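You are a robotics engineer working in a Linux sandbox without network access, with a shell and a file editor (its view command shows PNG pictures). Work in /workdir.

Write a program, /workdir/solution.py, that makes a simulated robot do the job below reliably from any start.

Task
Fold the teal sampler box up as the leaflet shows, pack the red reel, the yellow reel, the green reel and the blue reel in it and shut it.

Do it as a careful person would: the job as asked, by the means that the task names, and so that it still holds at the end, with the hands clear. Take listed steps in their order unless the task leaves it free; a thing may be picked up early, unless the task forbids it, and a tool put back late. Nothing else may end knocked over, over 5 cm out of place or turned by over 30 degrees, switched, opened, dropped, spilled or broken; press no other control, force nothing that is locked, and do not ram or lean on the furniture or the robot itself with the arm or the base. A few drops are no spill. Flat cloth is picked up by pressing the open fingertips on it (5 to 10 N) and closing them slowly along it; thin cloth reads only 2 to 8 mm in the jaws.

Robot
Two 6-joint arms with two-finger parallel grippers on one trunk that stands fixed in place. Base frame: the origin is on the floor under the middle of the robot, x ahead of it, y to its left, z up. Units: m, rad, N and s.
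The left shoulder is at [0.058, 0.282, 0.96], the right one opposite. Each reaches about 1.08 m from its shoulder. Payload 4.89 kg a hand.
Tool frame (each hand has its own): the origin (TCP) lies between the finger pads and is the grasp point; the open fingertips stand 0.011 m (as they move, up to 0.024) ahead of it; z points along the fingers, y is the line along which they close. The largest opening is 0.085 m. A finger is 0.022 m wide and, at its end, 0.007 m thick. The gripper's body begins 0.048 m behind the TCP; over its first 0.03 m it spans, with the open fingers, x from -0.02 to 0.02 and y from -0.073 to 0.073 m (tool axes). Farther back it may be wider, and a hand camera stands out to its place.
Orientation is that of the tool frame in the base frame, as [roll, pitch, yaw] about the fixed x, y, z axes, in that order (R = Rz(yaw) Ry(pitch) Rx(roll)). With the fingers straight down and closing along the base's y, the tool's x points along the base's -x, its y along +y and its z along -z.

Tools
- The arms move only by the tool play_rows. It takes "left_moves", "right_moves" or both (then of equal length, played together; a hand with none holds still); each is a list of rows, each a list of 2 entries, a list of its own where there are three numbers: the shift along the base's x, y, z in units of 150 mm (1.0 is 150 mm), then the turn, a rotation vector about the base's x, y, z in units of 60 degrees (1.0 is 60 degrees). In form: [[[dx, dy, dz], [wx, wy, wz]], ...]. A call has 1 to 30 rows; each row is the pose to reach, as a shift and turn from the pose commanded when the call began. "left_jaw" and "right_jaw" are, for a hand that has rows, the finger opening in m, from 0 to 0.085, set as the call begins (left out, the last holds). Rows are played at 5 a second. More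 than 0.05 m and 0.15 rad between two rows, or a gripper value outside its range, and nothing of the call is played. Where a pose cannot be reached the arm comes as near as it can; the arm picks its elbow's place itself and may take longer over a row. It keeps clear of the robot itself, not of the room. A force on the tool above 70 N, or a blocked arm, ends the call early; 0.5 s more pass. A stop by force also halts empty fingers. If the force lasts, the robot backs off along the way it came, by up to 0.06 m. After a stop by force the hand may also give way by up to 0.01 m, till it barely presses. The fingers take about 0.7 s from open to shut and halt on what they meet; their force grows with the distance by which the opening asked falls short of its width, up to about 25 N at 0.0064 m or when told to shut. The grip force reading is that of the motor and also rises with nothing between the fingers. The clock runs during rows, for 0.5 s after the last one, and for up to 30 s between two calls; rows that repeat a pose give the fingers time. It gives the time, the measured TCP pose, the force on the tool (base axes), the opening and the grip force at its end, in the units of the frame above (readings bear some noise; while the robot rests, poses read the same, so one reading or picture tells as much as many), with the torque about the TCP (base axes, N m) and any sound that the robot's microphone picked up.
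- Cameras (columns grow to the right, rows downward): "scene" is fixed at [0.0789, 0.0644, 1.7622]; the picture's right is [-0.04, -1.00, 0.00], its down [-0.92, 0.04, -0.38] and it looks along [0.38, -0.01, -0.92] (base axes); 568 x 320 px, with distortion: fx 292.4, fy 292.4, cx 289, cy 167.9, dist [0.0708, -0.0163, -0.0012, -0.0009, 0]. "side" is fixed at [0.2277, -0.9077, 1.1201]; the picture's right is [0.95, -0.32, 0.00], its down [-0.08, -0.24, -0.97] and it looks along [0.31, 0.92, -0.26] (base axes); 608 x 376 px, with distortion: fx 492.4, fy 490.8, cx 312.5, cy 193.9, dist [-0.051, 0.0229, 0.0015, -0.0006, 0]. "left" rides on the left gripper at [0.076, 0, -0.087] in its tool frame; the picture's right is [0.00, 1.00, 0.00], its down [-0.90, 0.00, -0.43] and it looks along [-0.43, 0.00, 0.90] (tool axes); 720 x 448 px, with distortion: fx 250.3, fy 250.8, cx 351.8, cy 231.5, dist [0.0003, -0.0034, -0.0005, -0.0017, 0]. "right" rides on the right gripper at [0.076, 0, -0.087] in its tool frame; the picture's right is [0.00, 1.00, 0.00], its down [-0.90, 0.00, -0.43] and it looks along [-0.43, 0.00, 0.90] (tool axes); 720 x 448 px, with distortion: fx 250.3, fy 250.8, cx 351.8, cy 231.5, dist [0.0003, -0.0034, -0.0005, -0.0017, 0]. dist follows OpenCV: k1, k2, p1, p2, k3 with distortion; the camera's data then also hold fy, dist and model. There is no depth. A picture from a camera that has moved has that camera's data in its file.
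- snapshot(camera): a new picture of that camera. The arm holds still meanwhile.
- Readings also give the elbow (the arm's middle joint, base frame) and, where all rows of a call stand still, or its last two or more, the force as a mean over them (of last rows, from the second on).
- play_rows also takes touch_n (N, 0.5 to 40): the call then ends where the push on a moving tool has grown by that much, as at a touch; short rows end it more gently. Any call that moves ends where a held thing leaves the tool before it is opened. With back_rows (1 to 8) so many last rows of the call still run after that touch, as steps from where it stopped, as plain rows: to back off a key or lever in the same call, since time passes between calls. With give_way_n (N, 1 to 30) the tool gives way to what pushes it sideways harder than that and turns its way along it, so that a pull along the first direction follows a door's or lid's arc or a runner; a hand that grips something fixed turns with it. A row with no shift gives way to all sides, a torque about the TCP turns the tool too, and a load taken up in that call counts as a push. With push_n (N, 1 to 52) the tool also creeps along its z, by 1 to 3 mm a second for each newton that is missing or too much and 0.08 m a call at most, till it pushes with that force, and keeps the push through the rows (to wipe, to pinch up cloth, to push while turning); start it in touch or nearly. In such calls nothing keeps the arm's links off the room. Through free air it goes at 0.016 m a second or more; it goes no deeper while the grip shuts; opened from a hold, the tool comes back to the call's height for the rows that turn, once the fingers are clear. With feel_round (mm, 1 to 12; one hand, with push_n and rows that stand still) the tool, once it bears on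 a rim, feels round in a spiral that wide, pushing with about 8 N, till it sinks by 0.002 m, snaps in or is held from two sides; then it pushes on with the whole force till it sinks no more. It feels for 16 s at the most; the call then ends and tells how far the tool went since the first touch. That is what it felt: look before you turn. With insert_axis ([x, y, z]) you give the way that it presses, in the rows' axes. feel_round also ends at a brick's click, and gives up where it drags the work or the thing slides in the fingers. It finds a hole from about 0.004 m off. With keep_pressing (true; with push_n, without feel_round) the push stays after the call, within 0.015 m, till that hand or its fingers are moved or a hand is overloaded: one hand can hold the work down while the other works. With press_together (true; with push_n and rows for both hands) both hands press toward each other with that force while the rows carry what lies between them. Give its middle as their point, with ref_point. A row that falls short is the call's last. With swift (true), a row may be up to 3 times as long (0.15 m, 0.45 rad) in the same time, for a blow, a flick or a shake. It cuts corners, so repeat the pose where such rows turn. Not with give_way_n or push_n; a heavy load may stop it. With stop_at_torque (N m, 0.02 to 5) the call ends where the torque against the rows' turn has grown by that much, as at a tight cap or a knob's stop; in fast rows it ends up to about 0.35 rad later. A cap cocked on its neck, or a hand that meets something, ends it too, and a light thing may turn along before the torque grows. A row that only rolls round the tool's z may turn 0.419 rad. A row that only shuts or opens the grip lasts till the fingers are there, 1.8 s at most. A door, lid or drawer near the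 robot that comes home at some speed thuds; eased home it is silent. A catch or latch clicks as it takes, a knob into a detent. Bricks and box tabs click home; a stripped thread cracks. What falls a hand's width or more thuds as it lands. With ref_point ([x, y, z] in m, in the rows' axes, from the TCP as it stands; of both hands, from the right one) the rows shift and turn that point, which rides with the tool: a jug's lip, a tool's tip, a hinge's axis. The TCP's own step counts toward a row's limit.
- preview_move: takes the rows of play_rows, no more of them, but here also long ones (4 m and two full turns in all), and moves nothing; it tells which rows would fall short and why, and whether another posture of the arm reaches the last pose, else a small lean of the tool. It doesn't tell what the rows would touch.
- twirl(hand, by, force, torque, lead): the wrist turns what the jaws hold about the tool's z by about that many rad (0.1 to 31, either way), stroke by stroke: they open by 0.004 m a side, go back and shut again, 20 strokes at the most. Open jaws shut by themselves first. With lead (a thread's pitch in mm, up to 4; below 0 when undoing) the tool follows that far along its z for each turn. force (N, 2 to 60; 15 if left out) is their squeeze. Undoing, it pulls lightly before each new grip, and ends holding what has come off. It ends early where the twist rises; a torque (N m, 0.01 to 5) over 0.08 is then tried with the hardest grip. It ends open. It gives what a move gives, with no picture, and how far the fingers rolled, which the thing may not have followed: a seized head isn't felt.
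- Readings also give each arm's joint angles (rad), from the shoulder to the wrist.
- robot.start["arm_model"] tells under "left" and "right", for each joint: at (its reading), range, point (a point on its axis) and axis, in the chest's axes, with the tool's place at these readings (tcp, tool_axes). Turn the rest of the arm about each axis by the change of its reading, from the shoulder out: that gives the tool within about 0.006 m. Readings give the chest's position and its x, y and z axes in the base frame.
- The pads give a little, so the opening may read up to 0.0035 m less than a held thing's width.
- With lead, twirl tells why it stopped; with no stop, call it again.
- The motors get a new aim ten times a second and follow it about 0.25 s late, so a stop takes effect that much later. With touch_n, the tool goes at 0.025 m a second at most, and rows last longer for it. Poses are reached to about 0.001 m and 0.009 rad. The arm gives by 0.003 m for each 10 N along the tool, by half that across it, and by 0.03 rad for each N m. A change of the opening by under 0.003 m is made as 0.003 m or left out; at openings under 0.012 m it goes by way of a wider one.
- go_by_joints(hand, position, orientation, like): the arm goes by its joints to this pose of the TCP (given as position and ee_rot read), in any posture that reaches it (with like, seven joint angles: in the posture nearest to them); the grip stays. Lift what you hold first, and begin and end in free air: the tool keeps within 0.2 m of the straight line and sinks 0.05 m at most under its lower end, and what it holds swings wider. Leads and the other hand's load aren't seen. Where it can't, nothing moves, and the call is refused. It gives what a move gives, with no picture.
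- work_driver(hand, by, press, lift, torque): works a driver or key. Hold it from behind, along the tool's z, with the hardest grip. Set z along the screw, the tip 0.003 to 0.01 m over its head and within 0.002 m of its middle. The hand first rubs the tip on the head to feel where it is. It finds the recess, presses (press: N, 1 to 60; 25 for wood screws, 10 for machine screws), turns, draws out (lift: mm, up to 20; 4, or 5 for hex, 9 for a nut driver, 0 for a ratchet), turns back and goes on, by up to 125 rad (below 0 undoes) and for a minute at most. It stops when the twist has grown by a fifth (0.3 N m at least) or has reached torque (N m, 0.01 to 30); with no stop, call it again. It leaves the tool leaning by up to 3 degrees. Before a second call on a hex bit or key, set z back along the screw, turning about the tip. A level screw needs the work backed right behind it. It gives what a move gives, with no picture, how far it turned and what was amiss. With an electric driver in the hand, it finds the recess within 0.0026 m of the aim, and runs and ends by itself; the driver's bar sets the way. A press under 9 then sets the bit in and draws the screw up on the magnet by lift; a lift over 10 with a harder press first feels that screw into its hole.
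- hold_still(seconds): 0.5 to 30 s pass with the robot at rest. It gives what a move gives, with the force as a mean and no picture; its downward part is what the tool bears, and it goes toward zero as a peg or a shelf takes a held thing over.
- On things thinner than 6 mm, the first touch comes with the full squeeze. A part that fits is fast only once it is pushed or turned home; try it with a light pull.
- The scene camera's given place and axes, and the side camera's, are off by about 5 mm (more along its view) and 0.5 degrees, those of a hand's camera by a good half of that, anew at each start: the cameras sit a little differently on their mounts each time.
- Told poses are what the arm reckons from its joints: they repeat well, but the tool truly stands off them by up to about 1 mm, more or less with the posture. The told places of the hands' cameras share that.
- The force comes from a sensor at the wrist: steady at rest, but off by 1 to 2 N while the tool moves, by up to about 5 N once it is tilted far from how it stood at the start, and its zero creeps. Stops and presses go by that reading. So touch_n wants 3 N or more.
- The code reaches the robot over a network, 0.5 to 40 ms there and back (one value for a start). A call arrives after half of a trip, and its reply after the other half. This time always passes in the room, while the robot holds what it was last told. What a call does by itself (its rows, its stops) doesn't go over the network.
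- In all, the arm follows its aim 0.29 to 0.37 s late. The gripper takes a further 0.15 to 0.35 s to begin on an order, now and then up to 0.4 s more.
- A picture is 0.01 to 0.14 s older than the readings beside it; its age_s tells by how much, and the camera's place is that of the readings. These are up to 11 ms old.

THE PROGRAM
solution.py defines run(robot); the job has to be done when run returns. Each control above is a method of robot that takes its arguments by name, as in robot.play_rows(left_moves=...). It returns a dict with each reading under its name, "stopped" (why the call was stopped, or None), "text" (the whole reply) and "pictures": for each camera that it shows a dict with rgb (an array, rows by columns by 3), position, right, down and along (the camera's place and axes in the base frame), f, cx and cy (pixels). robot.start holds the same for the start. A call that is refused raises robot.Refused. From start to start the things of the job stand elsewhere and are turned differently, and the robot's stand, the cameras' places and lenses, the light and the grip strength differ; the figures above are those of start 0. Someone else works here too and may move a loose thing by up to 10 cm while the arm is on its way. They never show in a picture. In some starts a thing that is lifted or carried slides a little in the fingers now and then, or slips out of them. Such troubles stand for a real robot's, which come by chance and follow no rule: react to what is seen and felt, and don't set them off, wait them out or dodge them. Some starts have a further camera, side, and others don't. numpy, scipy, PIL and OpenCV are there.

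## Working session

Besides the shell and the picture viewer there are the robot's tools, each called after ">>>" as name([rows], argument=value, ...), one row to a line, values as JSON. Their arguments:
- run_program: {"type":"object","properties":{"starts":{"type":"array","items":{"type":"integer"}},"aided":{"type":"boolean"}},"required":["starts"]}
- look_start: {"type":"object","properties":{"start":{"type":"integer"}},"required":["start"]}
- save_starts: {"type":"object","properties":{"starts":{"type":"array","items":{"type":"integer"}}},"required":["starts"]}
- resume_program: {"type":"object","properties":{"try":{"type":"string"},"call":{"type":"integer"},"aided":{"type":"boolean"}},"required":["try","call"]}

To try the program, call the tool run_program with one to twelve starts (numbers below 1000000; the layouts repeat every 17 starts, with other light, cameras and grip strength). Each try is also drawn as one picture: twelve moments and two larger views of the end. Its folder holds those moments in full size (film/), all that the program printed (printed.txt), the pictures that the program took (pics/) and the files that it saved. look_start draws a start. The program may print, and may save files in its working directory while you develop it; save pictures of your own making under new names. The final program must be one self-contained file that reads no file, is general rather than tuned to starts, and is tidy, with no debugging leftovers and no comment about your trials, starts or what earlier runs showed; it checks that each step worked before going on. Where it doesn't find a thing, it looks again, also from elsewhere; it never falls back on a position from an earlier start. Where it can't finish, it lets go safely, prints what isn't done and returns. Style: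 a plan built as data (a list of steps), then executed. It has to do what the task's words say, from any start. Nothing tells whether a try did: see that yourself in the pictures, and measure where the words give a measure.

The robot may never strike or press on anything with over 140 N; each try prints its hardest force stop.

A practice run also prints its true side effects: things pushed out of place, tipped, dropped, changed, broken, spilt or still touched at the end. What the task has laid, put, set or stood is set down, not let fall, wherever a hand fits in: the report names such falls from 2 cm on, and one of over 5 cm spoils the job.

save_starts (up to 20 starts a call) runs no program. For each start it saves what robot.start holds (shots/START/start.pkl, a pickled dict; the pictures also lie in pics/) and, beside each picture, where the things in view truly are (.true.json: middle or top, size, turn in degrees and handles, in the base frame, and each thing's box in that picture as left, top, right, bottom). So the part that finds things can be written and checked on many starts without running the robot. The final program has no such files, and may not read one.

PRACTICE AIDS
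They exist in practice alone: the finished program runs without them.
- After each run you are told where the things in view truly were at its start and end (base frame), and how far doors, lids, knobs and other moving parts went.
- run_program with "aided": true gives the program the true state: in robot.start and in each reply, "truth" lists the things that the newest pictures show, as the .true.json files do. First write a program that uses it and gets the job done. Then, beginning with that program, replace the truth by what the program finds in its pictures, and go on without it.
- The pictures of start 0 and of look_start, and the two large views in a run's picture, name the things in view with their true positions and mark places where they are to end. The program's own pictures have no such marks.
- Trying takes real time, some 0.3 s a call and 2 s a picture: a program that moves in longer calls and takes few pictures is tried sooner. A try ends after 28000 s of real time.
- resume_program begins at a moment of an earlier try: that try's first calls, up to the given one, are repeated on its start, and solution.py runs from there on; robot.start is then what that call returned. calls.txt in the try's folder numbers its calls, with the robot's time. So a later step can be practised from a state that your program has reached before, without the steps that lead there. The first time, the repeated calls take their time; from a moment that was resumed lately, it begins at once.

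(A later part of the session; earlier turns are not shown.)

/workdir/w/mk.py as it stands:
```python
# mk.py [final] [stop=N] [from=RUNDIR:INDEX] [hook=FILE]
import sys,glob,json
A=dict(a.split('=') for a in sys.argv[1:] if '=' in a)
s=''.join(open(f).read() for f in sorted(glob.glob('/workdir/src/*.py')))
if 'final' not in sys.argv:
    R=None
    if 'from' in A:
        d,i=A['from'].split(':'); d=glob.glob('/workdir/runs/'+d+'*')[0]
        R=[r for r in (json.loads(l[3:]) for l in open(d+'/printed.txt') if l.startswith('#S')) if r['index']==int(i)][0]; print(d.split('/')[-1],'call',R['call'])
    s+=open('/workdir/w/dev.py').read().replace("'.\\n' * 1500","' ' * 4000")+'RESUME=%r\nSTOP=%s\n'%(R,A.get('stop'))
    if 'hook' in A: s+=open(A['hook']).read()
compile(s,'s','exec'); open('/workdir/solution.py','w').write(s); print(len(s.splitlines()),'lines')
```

```bash
cd /workdir; head -c 28000 src/d_job.py
```

```text
# ------------------------------------------------------------- the workplace

class Bench:
    """The robot at its table, with what it knows of the box, the reels and the room around them."""

    def __init__(self, robot):
        self.robot, self.arms = robot, Arms(robot)
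        self.mounts = {hand: np.zeros(6) for hand in HANDS}
        self.box, self.borders, self.views = None, [], []
        self.reels, self.tops, self.packed = {}, [], {}
        self.latched = False

    def pose(self, hand, u, v, w, lean=(0, 0), camera=None):
        """A fingertip pose given in the box's axes; the camera points outward unless told otherwise."""
        axes = self.box.axes()[:2]
        return self.box.to_base((u, v, w)), tool_turn((camera or (SIGN[hand], 0)) @ axes, lean @ axes)

    def hold_down(self, hand, place, lean, force, toward=(0, 0)):
        """Press a leaning finger on the card. The arm gives, and strays forward as it does, so aim deep and short."""
        depth = force / 2.6
        tip, turn = self.pose(hand, *np.add(place, toward), CARD + 3 - depth, lean)
        self.go({hand: [(tip - (0.2 * depth, 0, 0), turn)]}, step=4)

    def tip(self, hand):
        return self.box.from_base(self.arms.pose(hand)[0])

    def force(self, hand):
        return self.box.axes() @ self.arms.force(hand)

    def above(self, hand, w):
        """The hand's pose, raised to at least this height."""
        place, turn = self.arms.pose(hand)
        return place + UP * max(0, w - self.tip(hand)[2]), turn

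    def go(self, paths, **options):
        """Follow the paths; raises Failed if something is in the way."""
        stopped = self.arms.move(paths, **options)
        if stopped:
            raise Failed(stopped)

    def touch(self, paths):
        """Follow the paths slowly till a hand meets something; tells whether one did."""
        return bool(self.arms.move(paths, step=5, touch_n=4))

    def grip(self, hand, opening, pose=None):
        """Open or shut the fingers, their tips staying in place; gives the opening reached."""
        self.arms.move({hand: [pose or self.arms.pose(hand)]}, jaws={hand: opening}, rest=4)
        return self.arms.opening(hand)

    def rise(self, w, hands=HANDS):
        for _ in range(3):
            if min(self.tip(hand)[2] for hand in hands) > w - 3:
                return
            self.arms.move({hand: [self.above(hand, w)] for hand in hands}, step=25)

    def snapshots(self, *cameras):
        return [View(camera, self.robot.snapshot(camera=camera)["pictures"][camera], self.mounts,
                     self.arms.opening(camera) if camera in HANDS else 0) for camera in cameras]

    def hover(self, poses, height=70):
        """Lift the hands to this height, take them to the poses with shut fingers, and look from there."""
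        self.go({hand: [self.above(hand, height), pose] for hand, pose in poses.items()},
                jaws=dict.fromkeys(poses, 0), rest=2)
        self.arms.settle()
        self.views = self.snapshots(*poses)
        return self.views

    def overview(self, middle, w, outward):
        """Look down on a place with both hands, their cameras outward or toward the robot."""
        return self.hover({hand: (np.array([middle[0], middle[1] - side * (85 if outward else 115), self.box.table + w]),
                                  tool_turn((0, -side, 0) if outward else (-1, 0, 0), (0, 0, 0)))
                           for hand, side in SIGN.items()}, w)

    def steady_panels(self):
        """The panels whose edges show, and whose place on the box is sure."""
        def flat(name):
            return name is None or self.box.angles[name] == 0 and flat(PANELS[name].parent)

        names = [name for name in PANELS if flat(name) and name not in ("floor", "front wall", "wall top", "back wall")]
        return names + ["floor", "wall top"] * self.latched

    def locate(self, reaches):
        """Fit the box to the newest views; tells whether it is there."""
        before = self.box.pose
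        across, along = fit_box(self.box, self.views, self.steady_panels(), reaches)
        if across < 22 or along < 15:
            self.box.pose = before
        return self.box.pose is not before

    def look(self, v=0):
        """Find the box and the reels by it from close above; if it isn't where it was, from farther off."""
        self.hover({hand: self.pose(hand, 85 * side, v, 125) for hand, side in SIGN.items()})
        others = [(0, 0), (-60, 60), (-60, -60)]
        found = self.locate((8, 3, 1))
        while not found and others:
            self.overview(self.box.to_base((0, 30, 0))[:2] + others.pop(0), 215, True)
            headings = self.box.pose[2] + np.arange(-45, 46, 3)
            before, self.box.pose = self.box.pose, search_box(self.views, [self.box.table], headings, self.box.angles)[1].pose
            found = self.locate((24, 14, 8, 3, 1))
            if not found:
                self.box.pose = before
        if not found:
            raise Failed("the box isn't to be seen")
        self.spot_reels(self.views, self.box.to_base((0, 59, 0))[:2], 300)

    def spot_reels(self, views, middle, reach):
        """Note the reels that stand within reach of a place; gives the colours made out."""
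        height = self.box.table + REEL_HEIGHT
        self.tops = find_reel_tops(views, height, middle - reach, middle + reach)
        best = {}
        for top in self.tops:
            share, colour = max((share, colour) for colour, share in thread_shares(views, top, height).items())
            if share > best.get(colour, 0.12):
                best[colour], self.reels[colour] = share, top
        return set(best)

    def intrusion(self, points, gap, margins):
        """By how much points come nearer than gap to a reel, or than the margins to the table's borders."""
        points = np.asarray(points)[..., :2]
        reels = [REEL_RADIUS + gap - np.linalg.norm(points - reel, axis=-1) for reel in [*self.reels.values(), *self.tops]]
        borders = [points @ way - distance + margin for (way, distance), margin in zip(self.borders, margins)]
        return np.maximum(np.max(reels + borders, 0), 0)

    def outline(self, count):
        """Points along the rims of all panels as they stand now, in the base frame."""
        rims = [self.box.folded(name, at_height(np.linspace(a, b, count), CARD))
                for name, panel in PANELS.items() for a, b in zip(panel.outline, np.roll(panel.outline, 1, 0))]
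        return self.box.to_base(np.concatenate(rims))


def survey(bench, attempt):
    """Find the blank, the reels, the table's height and borders, and how the hands' cameras sit."""
    arms = bench.arms
    if attempt:
        poses = {hand: arms.pose(hand) for hand in HANDS}
        bench.go({hand: [(place + UP * 40, turn), (np.array([500, -SIGN[hand] * (350 + 60 * attempt), place[2] + 60]), turn)]
                  for hand, (place, turn) in poses.items()})
    scene = bench.snapshots("scene")
    score, box = search_box(scene, range(600, 901, 50))
    if score < 0.45:
        raise Failed("the flat blank isn't to be seen")
    bench.box = box
    views = bench.overview(box.to_base((0, 59, 0))[:2] + (10, 0), 275, False)
    bench.box = box = search_box(views + scene, box.table + np.arange(-75, 101, 25))[1]
    views = views + bench.overview(box.to_base((0, 59, 0))[:2] - (20, 0), 225, True)
    bench.box = box = search_box(views, box.table + np.arange(-36, 49, 12))[1]
    if min(fit_box(box, views, bench.steady_panels(), (14, 8, 4, 2), mounts=True, table=True)) < 100:
        raise Failed("the pictures don't agree about the blank")

    aside = bench.pose("left", -130, 0, 125)
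    bench.go({"left": [aside], "right": [bench.pose("right", 0, 0, 60), bench.pose("right", 0, 0, 18)]})
    touched = bench.touch({"right": [bench.pose("right", 0, 0, w) for w in np.arange(17, -12, -1.5)]})
    box.table += bench.tip("right")[2] - CARD
    if not touched:
        raise Failed("the blank isn't at the height where it was seen")
    fit_box(box, views, bench.steady_panels(), (6, 2, 1), mounts=True)
    bench.borders = [find_border(views, box, heading) for heading in (-90, 180, 0)]
    bench.spot_reels(views, box.to_base((0, 59, 0))[:2], 380)
    bench.look()


# ------------------------------------------------------------------- folding

Fold = namedtuple("Fold", "hand half spots lean overbend seconds rests")
Fold.__doc__ = """How a panel that lies flat is folded up.

The hand works with shut fingers, half as thick as given, at one of the spots; each is
a place on the crease and the place where the other hand, leaning as given, holds the
card down. Card springs back, so the panel is held at the overbend angle for some
seconds, after which it has to rest within the given range.
"""

FOLDS = {
    "inner wall": Fold("right", 6, [((12, -123), (-42, 25))], (-20, 0), None, None, None),
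    "flap": Fold("right", 5.5, [((u + 8, 250), (u - 5, 145)) for u in (0, -25, 25)], (-20, -12), 128, 0, (55, 74)),
    **{hand + " side": Fold(hand, 11, [((81.5 * side, v), (-25 * side, v)) for v in (0, -15, 15, -30, 30, -45, 45)],
                            (-15 * side, 0), 158, 6, (82, 96)) for hand, side in SIGN.items()},
    **{hand + " wing": Fold(hand, 11, [((77 * side, v), (-25 * side, v - 10)) for v in (196, 184, 208, 172, 220)],
                            (-15 * side, 0), 174, 2, (90, 104)) for hand, side in SIGN.items()},
}


def spot_costs(bench, name, shifts):
    """How cramped each of a fold's spots would be with the box shifted like this."""
    fold, panel, costs = FOLDS[name], PANELS[name], []
    for rank, (crease, holder) in enumerate(fold.spots):
        finger = bench.box.to_base((*(crease + panel.out * (panel.length + 4 + fold.half)), 0))[:2] + shifts
        holder = bench.box.to_base((*holder, 0))[:2] + shifts
        costs.append(bench.intrusion(finger, 22, (-100, 15, 38)) + bench.intrusion(holder, 0, (20, 20, 0)) + 0.3 * rank)
    return np.array(costs)


def make_room(bench, attempt, names, v):
    """Slide the box to where these folds have the table under them and room for the fingers."""
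    shifts = grid((-120, -120), (121, 121), 5).reshape(-1, 2)
    outline = bench.outline(6)[::2, None, :2]
    floor = bench.box.to_base(at_height(PANELS["floor"].outline, 0))[:, None, :2]
    cost = (sum(spot_costs(bench, name, shifts).min(0) for name in names)
            + bench.intrusion(outline + shifts, 6, (-100, -100, 10)).max(0)
            + bench.intrusion(outline + shifts / 2, 0, (-100, -100, 0)).max(0)
            + 0.5 * bench.intrusion(floor + shifts, 0, (0, 5, 0)).max(0))
    best = np.argmin(cost + 0.04 * np.linalg.norm(shifts, axis=1))
    if cost[len(cost) // 2] - cost[best] < 4:
        return
    goal = bench.box.pose[:2] + shifts[best]
    for _ in range(4):
        left = goal - bench.box.pose[:2]
        if np.linalg.norm(left) < 5:
            return
        left *= min(1, 80 / np.linalg.norm(left))
        start = np.array([-10, 0])
        end = start + bench.box.axes()[:2, :2] @ (left + 2.5 * unit(left))

        def finger(place, w):
            return bench.pose("right", *place, w, (15, 0))

        bench.go({"left": [bench.pose("left", -190, 0, 125)], "right": [finger(start, 70), finger(start, 10)]})
        bench.go({"right": [finger(start, 4), finger(start, 1), finger(start, 1), finger(end, 1), finger(end, 1),
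                            finger(end, 1), finger(end, 10)]}, step=8)
        bench.box.pose = bench.box.pose + (*left, 0)
        bench.look(v)
    raise Failed("the box doesn't slide")


class Stroke:
    """The poses of a fold's two hands at its roomiest spot, and the moves that all folds share."""

    def __init__(self, bench, name):
        self.bench, self.fold, self.panel = bench, FOLDS[name], PANELS[name]
        self.hand, self.other, self.length = self.fold.hand, OTHER[self.fold.hand], self.panel.length
        self.crease, self.held = self.fold.spots[np.argmin(spot_costs(bench, name, 0))]

    def at(self, out, w):
        """The finger with its near face this far out from the crease."""
        return self.bench.pose(self.hand, *(self.crease + self.panel.out * (out + self.fold.half)), w)

    def on(self, angle, radius, lower=0):
        """The finger with its corner on the underside of the panel, when that is folded by this angle."""
        c, s = cos_sin(angle)
        return self.at(radius * c + CARD / 2 * s, CARD / 2 * (1 - c) + radius * s - lower)

    def holder(self, w):
        return self.bench.pose(self.other, *self.held, w, self.fold.lean)

    def push(self):
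        return self.bench.force(self.hand)[:2] @ self.panel.out

    def set_down(self):
        """Set the finger on the table beside the panel's edge and hold the card down; gives the finger's height."""
        bench, out = self.bench, self.length + 4
        bench.go({self.hand: [self.at(out, 75), self.at(out, 40)], self.other: [self.holder(75), self.holder(40)]})
        bench.touch({self.hand: [self.at(out, w) for w in (5, 3, 2, 1, 0, -1, -2, -3)], self.other: [self.holder(11)]})
        w = bench.tip(self.hand)[2]
        if w > 2:
            raise Failed("something is under the fingers")
        bench.hold_down(self.other, self.held, self.fold.lean, 40, 1.5 * self.panel.out)
        return w

    def pry(self, w, push, top):
        """Press against the flat panel's edge and take it up to the top angle by friction, so that it stays ajar."""
        bench, radius = self.bench, self.length - push / 3
        bench.go({self.hand: [self.at(self.length + 4, w - depth) for depth in (0.7, 1.4, 2)]})
        for _ in range(3):
            bench.go({self.hand: [self.at(radius, w - 2), self.at(radius, w - 2), self.at(radius, w - 0.8)]}, step=3, rest=1)
            missing = push - self.push()
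            radius -= np.clip(missing / 3, -2, 3)
            if missing < 5:
                break
        bench.go({self.hand: [self.on(angle, radius, 0.8 - w) for angle in (0, 0, *range(5, top + 1, 5))]})
        lifted = np.linalg.norm(bench.force(self.hand)) > 2.5
        bench.go({self.hand: [self.on(top - 15, self.length - 2), self.on(top - 35, self.length + 4),
                              self.at(self.length + 4, 14), self.at(self.length + 3, 2.5)]}, step=12)
        if not lifted:
            raise Failed("the card's edge slipped off the finger")


def measure(bench, name, low=0, high=130):
    """Read a panel's angle off the newest views."""
    angle = best_angles(bench.box, bench.views, [name], [{name: angle} for angle in range(low, high)])[name]
    bench.box.angles[name] = angle if angle > 2 else 0
    return angle


def fold_up(bench, attempt, name, v):
    """Crease a side, a wing or the flap so that it stands up by itself."""
    stroke, angle = Stroke(bench, name), bench.box.angles[name]
    fold, length = stroke.fold, stroke.length
    low, high = fold.rests
    w = stroke.set_down()
    if angle < 12:
        bench.box.angles[name] = 1
        stroke.pry(w, 17 + 2 * attempt, 55)
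    again = angle > 60
    overbend = min(fold.overbend + 4 * again, 175)
    path = [stroke.at(length - 5, 2.5), *(stroke.on(angle, length - 1, length / 3) for angle in (35, 50, 70)),
            *(stroke.on(angle, length - 9) for angle in np.linspace(90, overbend, 5))]
    bench.box.angles[name] = 90
    bench.go({fold.hand: path}, step=8)
    if fold.seconds + again:
        bench.arms.wait(fold.seconds + again * attempt)
    bench.go({fold.hand: [stroke.on(overbend - 20, length - 6), stroke.on(overbend - 50, length + 7)]}, step=12)
    bench.look(v)
    if not low <= measure(bench, name) <= high:
        raise Failed(f"it rests at {bench.box.angles[name]:.0f} degrees")


def fold_ears(bench, attempt, hand):
    """Crease the two ears of a side inward, then set that side upright again."""
    side, other, angles = SIGN[hand], OTHER[hand], bench.box.angles
    ears = {hand + " front ear": (-1, 158), hand + " back ear": (1, 166)}

    def finger(u, v, w):
        return bench.pose(hand, side * u, v, w)

    def holder(w):
        return bench.pose(other, -side * 38, 0, w, (-side * 20, 0))

    def behind(end, angle, w=8):
        c, s = cos_sin(angle)
        return finger(82 - 38 * s + 1.5 * c + 11 * np.clip(3 * c, -1, 1),
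                      end * (68.5 + 38 * c + 1.5 * s + 7 * np.clip(3 * s, -1, 1)), w)

    bench.go({hand: [finger(122, -100, 70)], other: [holder(70), holder(12)]})
    bench.hold_down(other, (-side * 38, 0), (-side * 20, 0), 22)
    for name, (end, overbend) in ears.items():
        if angles[name] < 70:
            bench.go({hand: [finger(122, end * 100, 65), finger(122, end * 100, 8)]}, step=30)
            overbend = min(overbend + 6 * attempt, 174)
            bench.go({hand: [behind(end, angle) for angle in np.linspace(0, overbend, 12)]}, step=14, rest=2)
            bench.go({hand: [behind(end, overbend - 30), behind(end, overbend - 35, 65)]}, step=25)
    bench.go({hand: [finger(u, 0, w) for u, w in ((115, 65), (115, 34), (103, 34), (90.5, 34), (90.5, 34), (90.5, 34), (110, 36))]})
    bench.look()
    upright = measure(bench, hand + " side", 60, 110)
    turned = [measure(bench, name, -30) for name in ears]
    if not (84 <= upright <= 96 and 70 <= min(turned) and max(turned) <= 100):
        raise Failed(f"the side rests at {upright:.0f} degrees, its ears at {turned[0]:.0f} and {turned[1]:.0f}")


def roll_front(bench, attempt):
    """Raise the front wall and roll its inner wall over the ears; the right finger ends on the floor behind it."""
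    stroke, angles = Stroke(bench, "inner wall"), bench.box.angles
    if attempt:
        angles.update(best_angles(bench.box, bench.views, ["front wall", "inner wall"], [
            {"front wall": front, "wall top": bend / 3, "inner wall": bend / 1.5}
            for front in range(0, 76, 4) for bend in range(0, 121, 4)]))
    raised, slope = angles["front wall"], angles["front wall"] + angles["wall top"] + angles["inner wall"]
    w = stroke.set_down()
    angles["inner wall"] = 45
    if slope < 14:
        stroke.pry(w, 16 + 2 * attempt, 75)
    if slope < 72 or raised < 12:
        rising = [(-166, 3), (-162, 14), (-156, 27), (-147, 39), (-136, 50), (-119, 63), (-96, 76), (-68, 83), (-48, 77)]
        over = [(-36, 64), (-29, 50), (-30, 38, 5)]
    else:
        rising = [(-140, 4), (-116, 16), (-100, 28), (-80, 42), (-76, 54)]
        over = [(-62, 55), (-48, 52), (-38, 46), (-32, 38, 5)]

    def finger(v, w, lean=0):
        return bench.pose("right", 30, v, w, (min(lean, 10), lean))

    guard = {"touch_n": 25} if attempt else {}
    bench.go({"right": [bench.pose("right", 12, v, w) for v, w in rising] + [finger(*place) for place in over]},
             step=10, rest=2, **guard)
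    if bench.force("right")[2] < 2:
        raise Failed("the front wall hasn't come up")
    bench.go({"right": [finger(-36, 29, 10), finger(-41, 20, 15), *(finger(-43, w, 15) for w in (10, 6, 2, -1)),
                        finger(-42, -4, 15)]}, step=8)


def fold_front(bench, attempt):
    """Fold the double front wall, pinch it together and press on it till its tabs click into the floor."""
    arms = bench.arms
    clicks = arms.clicks + 2

    def finger(v, w, lean=0):
        return bench.pose("right", 30, v, w, (10, lean))

    def tongs(v, w):
        return bench.pose("left", -35, v, w, (-12, 0))

    roll_front(bench, attempt)
    bench.rise(70, ["left"])
    bench.go({"left": [tongs(-62, 70)] * 3 + [tongs(-62, 12), tongs(-62, 7)]}, jaws={"left": 42}, step=25)
    for w in (6, 5, 4):
        if bench.grip("left", 0, tongs(-67.5, w)) < 14:
            break
        bench.grip("left", 30, tongs(-64, w))
    if not 6 < arms.opening("left") < 14:
        bench.grip("left", 50)
        bench.rise(90, ["left"])
        raise Failed("the double wall isn't between the fingers")
    v = bench.tip("left")[1]
    bench.go({"right": [finger(-35, 30, 15), finger(-40, 62), finger(v, 60)]}, step=20)
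    bench.go({"right": [finger(v, 43)]}, step=4, rest=2)
    for opening, w in ((9, 42), (13, 40), (4, 38), (12, 37), (4, 36), (13, 34)):
        if arms.clicks < clicks:
            arms.move({"left": [tongs(v, 6)], "right": [finger(v, w)]}, jaws={"left": opening}, rest=4)
    bench.grip("left", 30, tongs(v, 10))
    bench.rise(70)
    bench.latched = arms.clicks >= clicks
    if not bench.latched:
        raise Failed("the tabs didn't click home")
    bench.box.angles.update({"front wall": 89.4, "wall top": 80, "inner wall": 99})
    bench.look(100)


def on_lid(back, lid, along, inward):
    """(v, w) of a point along the lid and inward of it, with the back wall and the lid at these angles."""
    angles = {"back wall": back, "lid": lid}
    return Box(0, 0, 0, 0).folded("lid", np.array([0, PANELS["lid"].crease[1] + along, CARD / 2 + inward]), angles)[1:]


def raise_back(bench, attempt):
    """Take the lid by its right wing and swing it up, which creases the back wall."""
    facing = bench.box.facing

    def tongs(angle, lean, off=0):
        c, s = cos_sin(lean)
        v, w = on_lid(angle, 0, 80, 24)
        tip, turn = bench.pose("right", 76, v + (10 - off) * s, w - (10 - off) * c, (0, -lean), (0, -facing))
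        wing_slant = np.radians(-5 * facing) * np.array([0, *cos_sin(angle)]) @ bench.box.axes()
        return tip, Rotation.from_rotvec(wing_slant) * turn

    def holder(w):
        return bench.pose("left", -15, 10, w, (-20, -10))

    bench.go({"left": [holder(125), holder(70), holder(12)], "right": [tongs(0, 0, 110), tongs(0, 0, 55), tongs(0, 0)]},
             jaws={"right": 50}, step=25)
    bench.hold_down("left", (-15, 10), (-20, -10), 27)
    if not 1 < bench.grip("right", 0, tongs(0, 0)) < 7:
        raise Failed("the wing isn't between the fingers")
    bench.box.angles.update({"back wall": 34, "lid": 5})
    bench.go({"right": [tongs(angle, angle / 2) for angle in range(10, 91, 10)]}, step=25, rest=3)
    bench.go({"right": [tongs(angle, 45) for angle in (80, 70, 60)]}, step=25)
    held = bench.arms.opening("right") > 1
    bench.grip("right", 40, tongs(60, 45))
    for _ in range(2):
        if not bench.arms.move({"right": [tongs(60, 45, 65)]}):
            break
    bench.look(-30)
    if not held:
        raise Failed("the wing slipped out of the fingers")


# ------------------------------------------------------------------- packing

SLOTS = {"red": (33, -23), "yellow": (33, 32), "green": (-33, -23), "blue": (-33, 32)}
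CARRY_HEIGHT, REEL_JAW, GRIP_DEPTH = 80, 58, 7


def obstacles(bench, colour):
    """Points on what a hand has to keep off while it handles this reel."""
    table = bench.box.table
    rim = REEL_RADIUS * np.stack(cos_sin(np.arange(0, 360, 20)), -1)
    others = {**bench.reels, **{name: bench.box.to_base((*place, 0))[:2] for name, place in bench.packed.items()}}
    points = [at_height(place + rim, table + REEL_HEIGHT + CARD) for name, place in others.items() if name != colour]
    way, distance = bench.borders[-1]
    line = np.arange(-500, 500, 15)[:, None] * way[::-1] * (1, -1)
    points += [at_height(line + way * (distance + 0.4 * w), table + w) for w in range(0, 200, 25)]
    return np.concatenate(points + [bench.outline(16)])


def roomiest_way(points, tips, headings, enough):
    """Of these headings of the hand's camera, the first that keeps the hand enough off the points at all the tips."""
    ways = [np.array([*cos_sin(heading), 0]) for heading in headings]
    gaps = [min(hand_gap(points, tip, way, REEL_JAW) for tip in tips) for way in ways]
    return ways[np.argmax(np.minimum(gaps, enough))]


def seek_reel(bench, colour):
    """Look for a reel from several sides, where it was last and around the box; gives its middle and its axis."""
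    box = bench.box.pose[:2]
    near = bench.reels.get(colour, box + (0, 150))
    for place in (0.7 * near + 0.3 * box, box + (0, 200), box + (-100, 0), box + (120, 0)):
        place[0] = np.clip(place[0], 330, bench.borders[-1][1] - 50)
        views = bench.overview(place - (30, 0), 160, True) + bench.overview(place + (40, 0), 160, False)
        cover, middle, axis = fit_reel(views, colour, bench.box.table, place - 220, place + 220)
        if colour in bench.spot_reels(views, place, 300) and cover < 0.25:
            return at_height(bench.reels[colour], bench.box.table + (CARD + REEL_HEIGHT) / 2), UP
        if cover > 0.1:
            bench.reels[colour] = middle[:2]
            return middle, axis
    raise Failed("the reel isn't to be seen")


def top_near(views, middle, reach):
    """The middle of the standing reel that the views show within reach of this one; None if there is none."""
    tops = find_reel_tops(views, middle[2] + REEL_HEIGHT / 2, middle[:2] - 50, middle[:2] + 50)
    return next((at_height(top, middle[2]) for top in tops if np.linalg.norm(top - middle[:2]) < reach), None)


def take_reel(bench, attempt, colour):
    """Grip a reel and lift it to beside the box. Gives the hand, and the lean at which it will stand the reel up."""
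    box, arms = bench.box, bench.arms
    if attempt or colour not in bench.reels:
        middle, axis = seek_reel(bench, colour)
    else:
        middle, axis = at_height(bench.reels[colour], box.table + REEL_HEIGHT / 2), UP
    u, v, w = box.from_base(middle)
    hand = "left" if u < 90 else "right"
    side, other, height = SIGN[hand], OTHER[hand], max(CARRY_HEIGHT, w + 35)
    above = box.to_base((u, v, height))
    gate = box.to_base((side * max(abs(u), 150), 20, height)) if v > 20 and abs(u) > 90 else above

    standing = axis[2] > 0.94
    if standing:
        headings = -side * np.roll([135, 45, 155, 115, 65, 180, 90], -attempt)
    else:
        bearing = -side * np.degrees(np.arctan2(axis[1], axis[0]))
        headings = -side * ((bearing + np.array([0, 90]) - 50) % 180 + 50)
    way = roomiest_way(obstacles(bench, colour), [middle - UP * GRIP_DEPTH, *np.linspace(gate, above, 5)], headings,
                       10 if standing else 0)
    tilt = 0 if standing or abs(unit(axis[:2]) @ way[:2]) < 0.7 else np.degrees(np.arctan2(axis @ way, axis[2]))
    tilt += 180 * (tilt < -75)
    lean = np.clip(tilt, -30, 15)
    turn = tool_turn(way, lean * way)
    start = bench.above(hand, height + 12)[0]
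    bench.go({hand: [(np.append(gate[:2], start[2]), turn), (above, turn)],
              other: [bench.pose(other, -side * 230, -30, max(125, bench.tip(other)[2]))]}, jaws={hand: REEL_JAW}, rest=2)
    if standing:
        middle = top_near(bench.snapshots(hand), middle, 20)
        if middle is None:
            raise Failed("the reel has been moved")

    tip = middle + turn.apply(UP * (GRIP_DEPTH if standing else 12))
    bench.go({hand: [(tip + UP * (31 if standing else 45), turn)]})
    held = not bench.touch({hand: [(tip, turn)]}) or arms.pose(hand)[0][2] < middle[2]
    held = held and 27 < bench.grip(hand, 20) < 52
    if not held:
        bench.grip(hand, REEL_JAW)
    lost = arms.move({hand: [bench.above(hand, height), (gate, turn)]}, step=25)
    if not held or lost or arms.opening(hand) < 27:
        raise Failed("the reel slipped out of the fingers" if held else "the reel isn't in the fingers")
    return hand, np.clip(lean - tilt, -42, 15)


def pack_reel(bench, attempt, colour):
    """Take a reel from above and stand it in its quarter of the box, or as near to that as there is room."""
    box, arms = bench.box, bench.arms
    bench.packed.pop(colour, None)
    hand, lean = take_reel(bench, attempt, colour)
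    spots = grid((-37, -27), (38, 39), 1).reshape(-1, 2)
    crowding = sum(np.maximum(50 - np.linalg.norm(spots - place, axis=1), 0) for place in bench.packed.values())
    slot = box.to_base(at_height(spots[np.argmin(np.linalg.norm(spots - SLOTS[colour], axis=1) + 9 * crowding)],
                                 CARD + REEL_HEIGHT / 2))
    toward_robot = box.pose[2] + 180 * (box.facing > 0)
    way = roomiest_way(obstacles(bench, colour), [slot - UP * GRIP_DEPTH], toward_robot + np.array([0
```

```bash
cd /workdir; tail -c +27900 src/d_job.py; python3 w/mk.py
```

```text
    way = roomiest_way(obstacles(bench, colour), [slot - UP * GRIP_DEPTH], toward_robot + np.array([0, -12, 12, -24, 24]), 5)
    tip, turn = slot - UP * GRIP_DEPTH, tool_turn(way, lean * way)
    bench.reels[colour] = (arms.pose(hand)[0] + slot)[:2] / 2
    if arms.move({hand: [(np.append(tip[:2], arms.pose(hand)[0][2]), turn)]}, step=25) or arms.opening(hand) < 27:
        raise Failed("the reel slipped out of the fingers")
    bench.touch({hand: [(tip + UP * w, turn) for w in (6, 4, 2, 1, 0, -1, -2, -3, -4)]})
    bench.grip(hand, REEL_JAW - 4)
    bench.reels[colour] = slot[:2]
    bench.rise(CARRY_HEIGHT, [hand])
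    middle = top_near(bench.snapshots(hand), slot, 10)
    if middle is None:
        raise Failed("the reel doesn't stand in its place")
    bench.packed[colour] = box.from_base(middle)[:2]


def check_reels(bench, attempt):
    """Make sure that all four reels still stand in the box, clear of where the wings and the flap go."""
    if not attempt:
        bench.look(-30)
    views = bench.hover({hand: bench.pose(hand, 75 * side, 0, 125, camera=(0, -bench.box.facing))
                         for hand, side in SIGN.items()})
    for colour in COLOURS:
        place = bench.box.to_base((*bench.packed.get(colour, SLOTS[colour]), CARD + REEL_HEIGHT / 2))
        middle = top_near(views, place, 15)
        if middle is None or np.any(np.abs(bench.box.from_base(middle)[:2] - (0, 7)) > (48, 41)):
            pack_reel(bench, attempt + 1, colour)
            raise Failed(f"the {colour} reel had to be set again")


# ------------------------------------------------------------------ shutting

def tuck_flap(bench):
    """Swing the lid over and bend its flap into the box. The left finger holds the box, then backs it."""
    box = bench.box

    def holder(w):
        return bench.pose("left", -25, -70, w, (-18, -18), (0, -1))

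    def backing(u, v, w):
        return bench.pose("left", u, v, w, (-15, 8))

    def finger(v, w, lean=(12, 0)):
        return bench.pose("right", 15, v, w, lean, (0, -box.facing))

    def by_ridge(back, lid, v=1, w=2):
        return finger(*on_lid(back, lid, PANELS["lid"].length, 0) + (v, w))

    def on_flap(lid, flap, along=19):
        point = at_height(PANELS["flap"].crease + (0, along), 0)
        _, v, w = box.folded("flap", point, {"back wall": 90, "lid": lid, "flap": flap})
        return finger(v - 10.6, w - 2.8, (0, -15))

    def gently(path, step):
        bench.go({"right": path}, step=step)
        if np.linalg.norm(bench.force("right")) > 12:
            raise Failed("the lid catches on something")

    start = on_lid(box.angles["back wall"], box.angles["lid"], PANELS["lid"].length, 0) + (35, -30)
    bench.go({"left": [holder(125), holder(80), holder(54)],
              "right": [bench.above("right", 215), finger(start[0], 215), finger(*start)]}, step=45)
    bench.go({"left": [holder(39)]}, step=3)
    box.angles.update({"back wall": 50, "lid": 30})
    gently([by_ridge(back, 8, 12.5, -20) for back in (40, 50, 60, 70, 82)] + [by_ridge(90, 12, 14, -15)], 25)
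    gently([by_ridge(90, 20, 16, -10), by_ridge(90, 30, 15, -4)], 20)
    gently([by_ridge(90, 37, 10), by_ridge(90, 42), by_ridge(90, 46)], 20)
    bench.go({"left": [holder(56)]}, step=15)
    bench.go({"left": [backing(-150, -70, 80), backing(-150, 115, 80), backing(15, 110, 60), backing(15, 92, 37)],
              "right": [by_ridge(90, 55), by_ridge(90, 62)]})
    bench.go({"left": [backing(15, 82, 37)]}, step=6)
    rest = box.angles["flap"] - 4
    gently([on_flap(63, rest, 0), *(on_flap(63, flap) for flap in np.linspace(rest, 110, 4)), on_flap(73, 110)], 5)
    gently([on_flap(77.5, 106)], 5)
    bench.go({"right": [finger(-71, 50, (0, -15)), finger(-71, 44, (0, -15))]}, step=3)


def shut_lid(bench, attempt):
    """Tuck the flap in, press the lid down flush with the walls, and see that it stays so."""
    def finger(u, v, w):
        return bench.pose("left", u, v, w, (-25, 12))

    tuck_flap(bench)
    bench.go({"left": [finger(15, 92, 42), finger(0, 90, 65), finger(-45, -10, 85)]}, step=25)
    bench.go({"left": [finger(-45, -10, 62)]}, step=8)
    turn = bench.arms.pose("right")[1]
    bench.go({"right": [(bench.box.to_base(place), turn) for place in ((15, -72, 52), (15, -85, 55), (40, -100, 90))]}, step=15)
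    bench.go({"left": [finger(-45, -10, 53)]}, step=4, rest=10)
    bench.go({"left": [finger(-45, -10, 75)]}, step=10)
    angle, agreement = lid_angle(bench.box, bench.overview(bench.box.pose[:2] + (50, 0), 170, False))
    if agreement < 0.6 or not 88 < angle < 96:
        raise Failed("the lid doesn't stay shut")


# ------------------------------------------------------------------ the plan

Step = namedtuple("Step", "what action arguments tries", defaults=((), 3))

PLAN = [
    Step("find the blank", survey),
    Step("make room for the walls", make_room, (("left side", "right side", "inner wall"), 0)),
    Step("fold the right side up", fold_up, ("right side", 0)),
    Step("fold the left side up", fold_up, ("left side", 0)),
    Step("fold the left ears in", fold_ears, ("left",)),
    Step("fold the right ears in", fold_ears, ("right",)),
    Step("fold the front wall up and lock it", fold_front),
    Step("make room for the lid", make_room, (("left wing", "right wing", "flap"), 100)),
    Step("crease the right wing", fold_up, ("right wing", 130)),
    Step("crease the left wing", fold_up, ("left wing", 130)),
    Step("crease the flap", fold_up, ("flap", 130)),
    Step("fold the back wall up", raise_back),
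    *(Step(f"pack the {colour} reel", pack_reel, (colour,), 8) for colour in COLOURS),
    Step("check the reels", check_reels, (), 5),
    Step("shut the lid", shut_lid),
]


def let_go(bench):
    """Set down or release whatever a hand holds, and lift both hands clear."""
    arms = bench.arms
    for hand in HANDS:
        opening = arms.opening(hand)
        if opening > arms.jaw[hand] + 1.5:
            if opening > 30:
                place, turn = arms.pose(hand)
                bench.touch({hand: [(place - UP * bench.tip(hand)[2], turn)]})
            bench.grip(hand, min(opening + 14, 85))
    if bench.box:
        bench.rise(CARRY_HEIGHT)


def carry_out(bench, step):
    """Try a step till its checks pass; gives what was last amiss if they never do."""
    for attempt in range(step.tries):
        try:
            if attempt and bench.borders:
                bench.look(-30)
            return step.action(bench, attempt, *step.arguments)
        except (Failed, bench.robot.Refused) as trouble:
            amiss = str(trouble)
            print(f"{step.what}: {amiss}")
            let_go(bench)
    return amiss


def run(robot):
    bench = Bench(robot)
    for index, step in enumerate(PLAN):
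        if carry_out(bench, step):
            print("Not done: " + "; ".join(rest.what for rest in PLAN[index:]) + ".")
            return
    print("The box is folded, packed and shut.")
1313 lines
```

>>> run_program(starts=[1,2,3,4,5,6,8,10,11,12,13,15], aided=true)

```text
start 1: the program ran to its end; ended at 441 s after 221 calls; force stops 0; side effects: none; picture: runs/038_start1/film.png
truly, at the start (base frame, m): teal sampler box middle [0.546, -0.007, 0.746], turned -96.0 degrees; red reel middle [0.444, 0.173, 0.761], turned -43.0 degrees; teal sampler box inside top [0.548, -0.007, 0.748], turned -96.0 degrees; yellow reel middle [0.782, 0.162, 0.761], turned 96.0 degrees; green reel middle [0.605, 0.197, 0.761], turned -83.0 degrees; blue reel middle [0.691, 0.139, 0.761], turned -107.0 degrees; corner post middle [0.72, 0.435, 0.768], turned -90.0 degrees; corner post middle [0.72, 0.485, 0.768], turned -90.0 degrees; corner post middle [0.72, 0.385, 0.768], turned -90.0 degrees; corner post middle [0.72, 0.335, 0.768], turned -90.0 degrees; show tray middle [0.541, 0.41, 0.757], turned -90.0 degrees; side rail middle [0.77, 0.41, 0.753], turned -90.0 degrees; end board middle [0.665, 0.26, 0.765], turned 0.0 degrees; side rail middle [0.818, 0.41, 0.753], turned -90.0 degrees; teal sampler box right side middle [0.535, -0.111, 0.746], turned to 0.0 degrees (shut 90.0, open 0.0); teal sampler box right back ear middle [0.629, -0.12, 0.746], turned to 0.0 degrees (shut 90.0, open 0.0)
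truly, at the end (base frame, m): teal sampler box middle [0.542, 0.0, 0.746], turned -93.0 degrees; red reel middle [0.518, -0.032, 0.764], turned -1.0 degrees; teal sampler box inside top [0.544, 0.0, 0.748], turned -93.0 degrees; yellow reel middle [0.574, -0.035, 0.764], turned 138.0 degrees; green reel middle [0.522, 0.034, 0.764], turned -17.0 degrees; blue reel middle [0.578, 0.032, 0.764], turned -24.0 degrees; teal sampler box left lid wing middle [0.55, 0.076, 0.776], turned to 91.8 degrees (shut 90.0, open 0.0); teal sampler box right lid wing middle [0.542, -0.076, 0.776], turned to 94.0 degrees (shut 90.0, open 0.0); teal sampler box right back ear middle [0.607, -0.06, 0.769], turned to 89.4 degrees (shut 90.0, open 0.0); teal sampler box left side middle [0.546, 0.082, 0.769], turned to 89.0 degrees (shut 90.0, open 0.0); teal sampler box right side middle [0.538, -0.082, 0.769], turned to 89.0 degrees (shut 90.0, open 0.0); teal sampler box left back ear middle [0.613, 0.053, 0.769], turned to 89.4 degrees (shut 90.0, open 0.0); teal sampler box lid middle [0.549, 0.0, 0.793], turned to 91.8 degrees (shut 90.0, open 0.0); teal sampler box back wall middle [0.615, -0.004, 0.769], turned to 87.1 degrees (shut 90.0, open 0.0); teal sampler box left front ear middle [0.476, 0.057, 0.77], turned to 89.6 degrees (shut 90.0, open 0.0); teal sampler box right front ear middle [0.471, -0.049, 0.77], turned to 89.6 degrees (shut 90.0, open 0.0)
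truly, parts that move: teal sampler box right side turns from 90 (shut) to 0 (open) degrees: 0 at the start, 0 to 151.6 on the way, 89 at the end; teal sampler box right back ear turns from 90 (shut) to 0 (open) degrees: 0 at the start, -48.3 to 166.8 on the way, 89.4 at the end; teal sampler box left back ear turns from 90 (shut) to 0 (open) degrees: 0 at the start, -44.5 to 164.7 on the way, 89.4 at the end; teal sampler box left side turns from 90 (shut) to 0 (open) degrees: 0 at the start, 0 to 150.6 on the way, 89 at the end; teal sampler box right lid wing turns from 90 (shut) to 0 (open) degrees: 0 at the start, 0 to 169.8 on the way, 94 at the end; teal sampler box back wall turns from 90 (shut) to 0 (open) degrees: -0 at the start, -0.6 to 90.5 on the way, 87.1 at the end; teal sampler box left lid wing turns from 90 (shut) to 0 (open) degrees: 0 at the start, 0 to 165.3 on the way, 91.8 at the end; teal sampler box lid turns from 90 (shut) to 0 (open) degrees: 0 at the start, -3.4 to 91.8 on the way, 91.8 at the end
                                                                                                                                                                                                                                                                                                                                                                                                                                                                                                                                                                                                                                                                                                                                                                                                                                                                                                                                                                                                                                                                                                                                                                                                                                                                                                                                                                                                             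                                                                                                                                                                                                                                                                                                                                                                                                                                                                                                                                                                                                                                                                                                                                                                                                                                                                                                                                                                                                                                                                                                                                                                            DONE 441.1

start 2: the program ran to its end; ended at 407 s after 211 calls; force stops 0; side effects: none; picture: runs/038_start2/film.png
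truly, at the start (base frame, m): teal sampler box middle [0.567, -0.058, 0.746], turned -103.0 degrees; red reel middle [0.443, 0.15, 0.761], turned 85.0 degrees; teal sampler box inside top [0.569, -0.059, 0.748], turned -103.0 degrees; yellow reel middle [0.531, 0.153, 0.761], turned -93.0 degrees; green reel middle [0.602, 0.156, 0.761], turned -94.0 degrees; blue reel middle [0.683, 0.106, 0.761], turned -100.0 degrees; teal sampler box right back ear middle [0.635, -0.181, 0.746], turned to 0.0 degrees (shut 90.0, open 0.0); teal sampler box back wall middle [0.659, -0.08, 0.746], turned to -0.0 degrees (shut 90.0, open 0.0); teal sampler box right lid wing middle [0.727, -0.192, 0.746], turned to 0.0 degrees (shut 90.0, open 0.0); teal sampler box lid middle [0.746, -0.1, 0.746], turned to 0.0 degrees (shut 90.0, open 0.0); teal sampler box right side middle [0.544, -0.16, 0.746], turned to 0.0 degrees (shut 90.0, open 0.0); teal sampler box lid flap middle [0.828, -0.119, 0.746], turned to 0.0 degrees (shut 90.0, open 0.0); end board middle [0.48, 0.21, 0.765], turned 0.0 degrees; teal sampler box left back ear middle [0.682, 0.022, 0.746], turned to 0.0 degrees (shut 90.0, open 0.0); teal sampler box left lid wing middle [0.77, -0.009, 0.746], turned to 0.0 degrees (shut 90.0, open 0.0); teal sampler box left side middle [0.591, 0.043, 0.746], turned to 0.0 degrees (shut 90.0, open 0.0)
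truly, at the end (base frame, m): teal sampler box middle [0.543, -0.058, 0.746], turned -101.0 degrees; red reel middle [0.514, -0.086, 0.764], turned 119.0 degrees; teal sampler box inside top [0.545, -0.058, 0.748], turned -101.0 degrees; yellow reel middle [0.57, -0.097, 0.764], turned -59.0 degrees; green reel middle [0.528, -0.021, 0.764], turned -85.0 degrees; blue reel middle [0.583, -0.033, 0.764], turned -90.0 degrees; teal sampler box left lid wing middle [0.562, 0.016, 0.775], turned to 94.0 degrees (shut 90.0, open 0.0); teal sampler box right back ear middle [0.6, -0.126, 0.769], turned to 89.4 degrees (shut 90.0, open 0.0); teal sampler box left side middle [0.559, 0.023, 0.769], turned to 89.0 degrees (shut 90.0, open 0.0); teal sampler box right lid wing middle [0.533, -0.133, 0.775], turned to 93.3 degrees (shut 90.0, open 0.0); teal sampler box right side middle [0.528, -0.138, 0.769], turned to 89.0 degrees (shut 90.0, open 0.0); teal sampler box left back ear middle [0.621, -0.016, 0.769], turned to 89.4 degrees (shut 90.0, open 0.0); teal sampler box lid middle [0.55, -0.059, 0.792], turned to 92.2 degrees (shut 90.0, open 0.0); teal sampler box back wall middle [0.615, -0.072, 0.769], turned to 87.1 degrees (shut 90.0, open 0.0); teal sampler box left front ear middle [0.486, 0.008, 0.769], turned to 89.6 degrees (shut 90.0, open 0.0); teal sampler box wall top middle [0.476, -0.045, 0.792], turned to 80.5 degrees (shut 90.0, open 0.0)
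truly, parts that move: teal sampler box right back ear turns from 90 (shut) to 0 (open) degrees: 0 at the start, -49.6 to 165.9 on the way, 89.4 at the end; teal sampler box back wall turns from 90 (shut) to 0 (open) degrees: -0 at the start, -0.6 to 90.5 on the way, 87.1 at the end; teal sampler box right lid wing turns from 90 (shut) to 0 (open) degrees: 0 at the start, 0 to 168.2 on the way, 93.3 at the end; teal sampler box lid turns from 90 (shut) to 0 (open) degrees: 0 at the start, -4 to 92.2 on the way, 92.2 at the end; teal sampler box right side turns from 90 (shut) to 0 (open) degrees: 0 at the start, 0 to 152 on the way, 89 at the end; teal sampler box lid flap turns from 90 (shut) to 0 (open) degrees: 0 at the start, 0 to 124.7 on the way, 87.3 at the end; teal sampler box left back ear turns from 90 (shut) to 0 (open) degrees: 0 at the start, -42.3 to 166 on the way, 89.4 at the end; teal sampler box left lid wing turns from 90 (shut) to 0 (open) degrees: 0 at the start, 0 to 169.8 on the way, 94 at the end
                                                                                                                                                                                                                                                                                                                                                                                                                                                                                                                                                                                                                                                                                                                                                                                                                                                                                                                                                                                                                                                                                                                                                                                                                                                                                                                                                                                                                  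                                                                                                                                                                                                                                                                                                                                                                                                                                                                                                                                                                                                                                                                                                                                                                                                                                                                                                                                                                                                                                                                                                                                                                       DONE 406.6

start 3: the program ran to its end; ended at 408 s after 215 calls; force stops 0; side effects: none; picture: runs/038_start3/film.png
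truly, at the start (base frame, m): teal sampler box middle [0.421, 0.0, 0.746], turned -90.0 degrees; red reel middle [0.26, 0.142, 0.761], turned -161.0 degrees; teal sampler box inside top [0.423, 0.0, 0.748], turned -90.0 degrees; yellow reel middle [0.359, 0.176, 0.761], turned -84.0 degrees; green reel middle [0.469, 0.205, 0.761], turned -97.0 degrees; blue reel middle [0.551, 0.201, 0.761], turned -110.0 degrees; teal sampler box right lid wing middle [0.606, -0.096, 0.746], turned to 0.0 degrees (shut 90.0, open 0.0); sampler box leaflet middle [0.793, 0.078, 0.884], turned -91.0 degrees; teal sampler box lid middle [0.604, -0.002, 0.746], turned to 0.0 degrees (shut 90.0, open 0.0); teal sampler box lid flap middle [0.689, -0.003, 0.746], turned to 0.0 degrees (shut 90.0, open 0.0); corner post middle [0.57, 0.385, 0.768], turned -90.0 degrees; corner post middle [0.57, 0.435, 0.768], turned -90.0 degrees; side rail middle [0.62, 0.41, 0.753], turned -90.0 degrees; side rail middle [0.668, 0.41, 0.753], turned -90.0 degrees; corner post middle [0.57, 0.335, 0.768], turned -90.0 degrees; corner post middle [0.57, 0.485, 0.768], turned -90.0 degrees
truly, at the end (base frame, m): teal sampler box middle [0.377, 0.003, 0.746], turned -88.0 degrees; red reel middle [0.352, -0.031, 0.764], turned -114.0 degrees; teal sampler box inside top [0.379, 0.003, 0.748], turned -88.0 degrees; yellow reel middle [0.409, -0.03, 0.764], turned -37.0 degrees; green reel middle [0.35, 0.035, 0.764], turned -50.0 degrees; blue reel middle [0.407, 0.037, 0.764], turned -63.0 degrees; teal sampler box right lid wing middle [0.383, -0.072, 0.775], turned to 94.7 degrees (shut 90.0, open 0.0); teal sampler box left lid wing middle [0.379, 0.079, 0.775], turned to 94.6 degrees (shut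 90.0, open 0.0); teal sampler box left back ear middle [0.444, 0.061, 0.769], turned to 89.5 degrees (shut 90.0, open 0.0); teal sampler box right side middle [0.379, -0.079, 0.769], turned to 89.1 degrees (shut 90.0, open 0.0); teal sampler box left side middle [0.375, 0.085, 0.769], turned to 89.1 degrees (shut 90.0, open 0.0); teal sampler box right back ear middle [0.447, -0.051, 0.769], turned to 89.5 degrees (shut 90.0, open 0.0); teal sampler box lid middle [0.384, 0.003, 0.792], turned to 92.5 degrees (shut 90.0, open 0.0); teal sampler box back wall middle [0.45, 0.005, 0.769], turned to 87.2 degrees (shut 90.0, open 0.0); teal sampler box right front ear middle [0.31, -0.052, 0.769], turned to 89.6 degrees (shut 90.0, open 0.0); teal sampler box left front ear middle [0.307, 0.055, 0.769], turned to 89.6 degrees (shut 90.0, open 0.0)
truly, parts that move: teal sampler box right lid wing turns from 90 (shut) to 0 (open) degrees: 0 at the start, 0 to 171.1 on the way, 94.7 at the end; teal sampler box lid turns from 90 (shut) to 0 (open) degrees: 0 at the start, -1.9 to 92.5 on the way, 92.5 at the end; teal sampler box lid flap turns from 90 (shut) to 0 (open) degrees: 0 at the start, 0 to 123.7 on the way, 87 at the end; teal sampler box left back ear turns from 90 (shut) to 0 (open) degrees: 0 at the start, -53.4 to 165.6 on the way, 89.5 at the end; teal sampler box right back ear turns from 90 (shut) to 0 (open) degrees: 0 at the start, -52.6 to 166.8 on the way, 89.5 at the end; teal sampler box left side turns from 90 (shut) to 0 (open) degrees: 0 at the start, 0 to 153 on the way, 89.1 at the end; teal sampler box right side turns from 90 (shut) to 0 (open) degrees: 0 at the start, 0 to 152.8 on the way, 89.1 at the end; teal sampler box left lid wing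 turns from 90 (shut) to 0 (open) degrees: 0 at the start, 0 to 170 on the way, 94.6 at the end
                                                                                                                                                                                                                                                                                                                                                                                                                                                                                                                                                                                                                                                                                                                                                                                                                                                                                                                                                                                                                                                                                                                                                                                                                                                                                                                                                                                                                                                                                                                                                                                                                                                                                                                                                                                                                                                                                                                                                                                                                                                                                                                                                                                                                                                                                                                                                                                                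                                                                                                                                                                                         DONE 407.7

start 4: the program ran to its end; ended at 188 s after 106 calls; force stops 5, the hardest at 70 N; side effects: none; picture: runs/038_start4/film.png
truly, at the start (base frame, m): teal sampler box middle [0.381, -0.18, 0.746], turned -101.0 degrees; red reel middle [0.276, 0.024, 0.761], turned 145.0 degrees; teal sampler box inside top [0.383, -0.181, 0.748], turned -101.0 degrees; yellow reel middle [0.361, 0.027, 0.761], turned -65.0 degrees; green reel middle [0.44, 0.063, 0.761], turned -92.0 degrees; blue reel middle [0.533, 0.056, 0.761], turned -36.0 degrees; teal sampler box right lid wing middle [0.545, -0.309, 0.746], turned to 0.0 degrees (shut 90.0, open 0.0); end board middle [0.515, 0.11, 0.765], turned 0.0 degrees; corner post middle [0.57, 0.185, 0.768], turned -90.0 degrees; corner post middle [0.57, 0.235, 0.768], turned -90.0 degrees; teal sampler box lid flap middle [0.644, -0.233, 0.746], turned to 0.0 degrees (shut 90.0, open 0.0); teal sampler box lid middle [0.561, -0.216, 0.746], turned to -0.0 degrees (shut 90.0, open 0.0); teal sampler box right back ear middle [0.453, -0.301, 0.746], turned to 0.0 degrees (shut 90.0, open 0.0); corner post middle [0.57, 0.285, 0.768], turned -90.0 degrees; side rail middle [0.62, 0.26, 0.753], turned -90.0 degrees; light switch rocker middle [0.886, -0.25, 1.143], turned to 7.0 degrees (shut -7.0, open 7.0)
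truly, at the end (base frame, m): teal sampler box middle [0.405, -0.17, 0.746], turned -101.0 degrees; red reel middle [0.276, 0.024, 0.761], turned 145.0 degrees; teal sampler box inside top [0.406, -0.171, 0.748], turned -101.0 degrees; yellow reel middle [0.361, 0.027, 0.761], turned -65.0 degrees; green reel middle [0.44, 0.063, 0.761], turned -92.0 degrees; blue reel middle [0.533, 0.056, 0.761], turned -36.0 degrees; teal sampler box left side middle [0.421, -0.09, 0.769], turned to 88.9 degrees (shut 90.0, open 0.0); teal sampler box left back ear middle [0.485, -0.129, 0.769], turned to 85.7 degrees (shut 90.0, open 0.0); teal sampler box inner wall middle [0.262, -0.141, 0.747], turned to -0.0 degrees (shut 90.0, open 0.0); teal sampler box wall top middle [0.287, -0.146, 0.747], turned to -0.0 degrees (shut 90.0, open 0.0); teal sampler box left front ear middle [0.344, -0.103, 0.77], turned to 80.7 degrees (shut 90.0, open 0.0); teal sampler box front wall middle [0.312, -0.152, 0.747], turned to 0.0 degrees (shut 90.0, open 0.0); teal sampler box back wall middle [0.497, -0.189, 0.746], turned to 0.0 degrees (shut 90.0, open 0.0); teal sampler box right front ear middle [0.322, -0.208, 0.769], turned to 79.1 degrees (shut 90.0, open 0.0); teal sampler box right back ear middle [0.463, -0.239, 0.769], turned to 83.6 degrees (shut 90.0, open 0.0); teal sampler box right side middle [0.389, -0.25, 0.769], turned to 90.2 degrees (shut 90.0, open 0.0)
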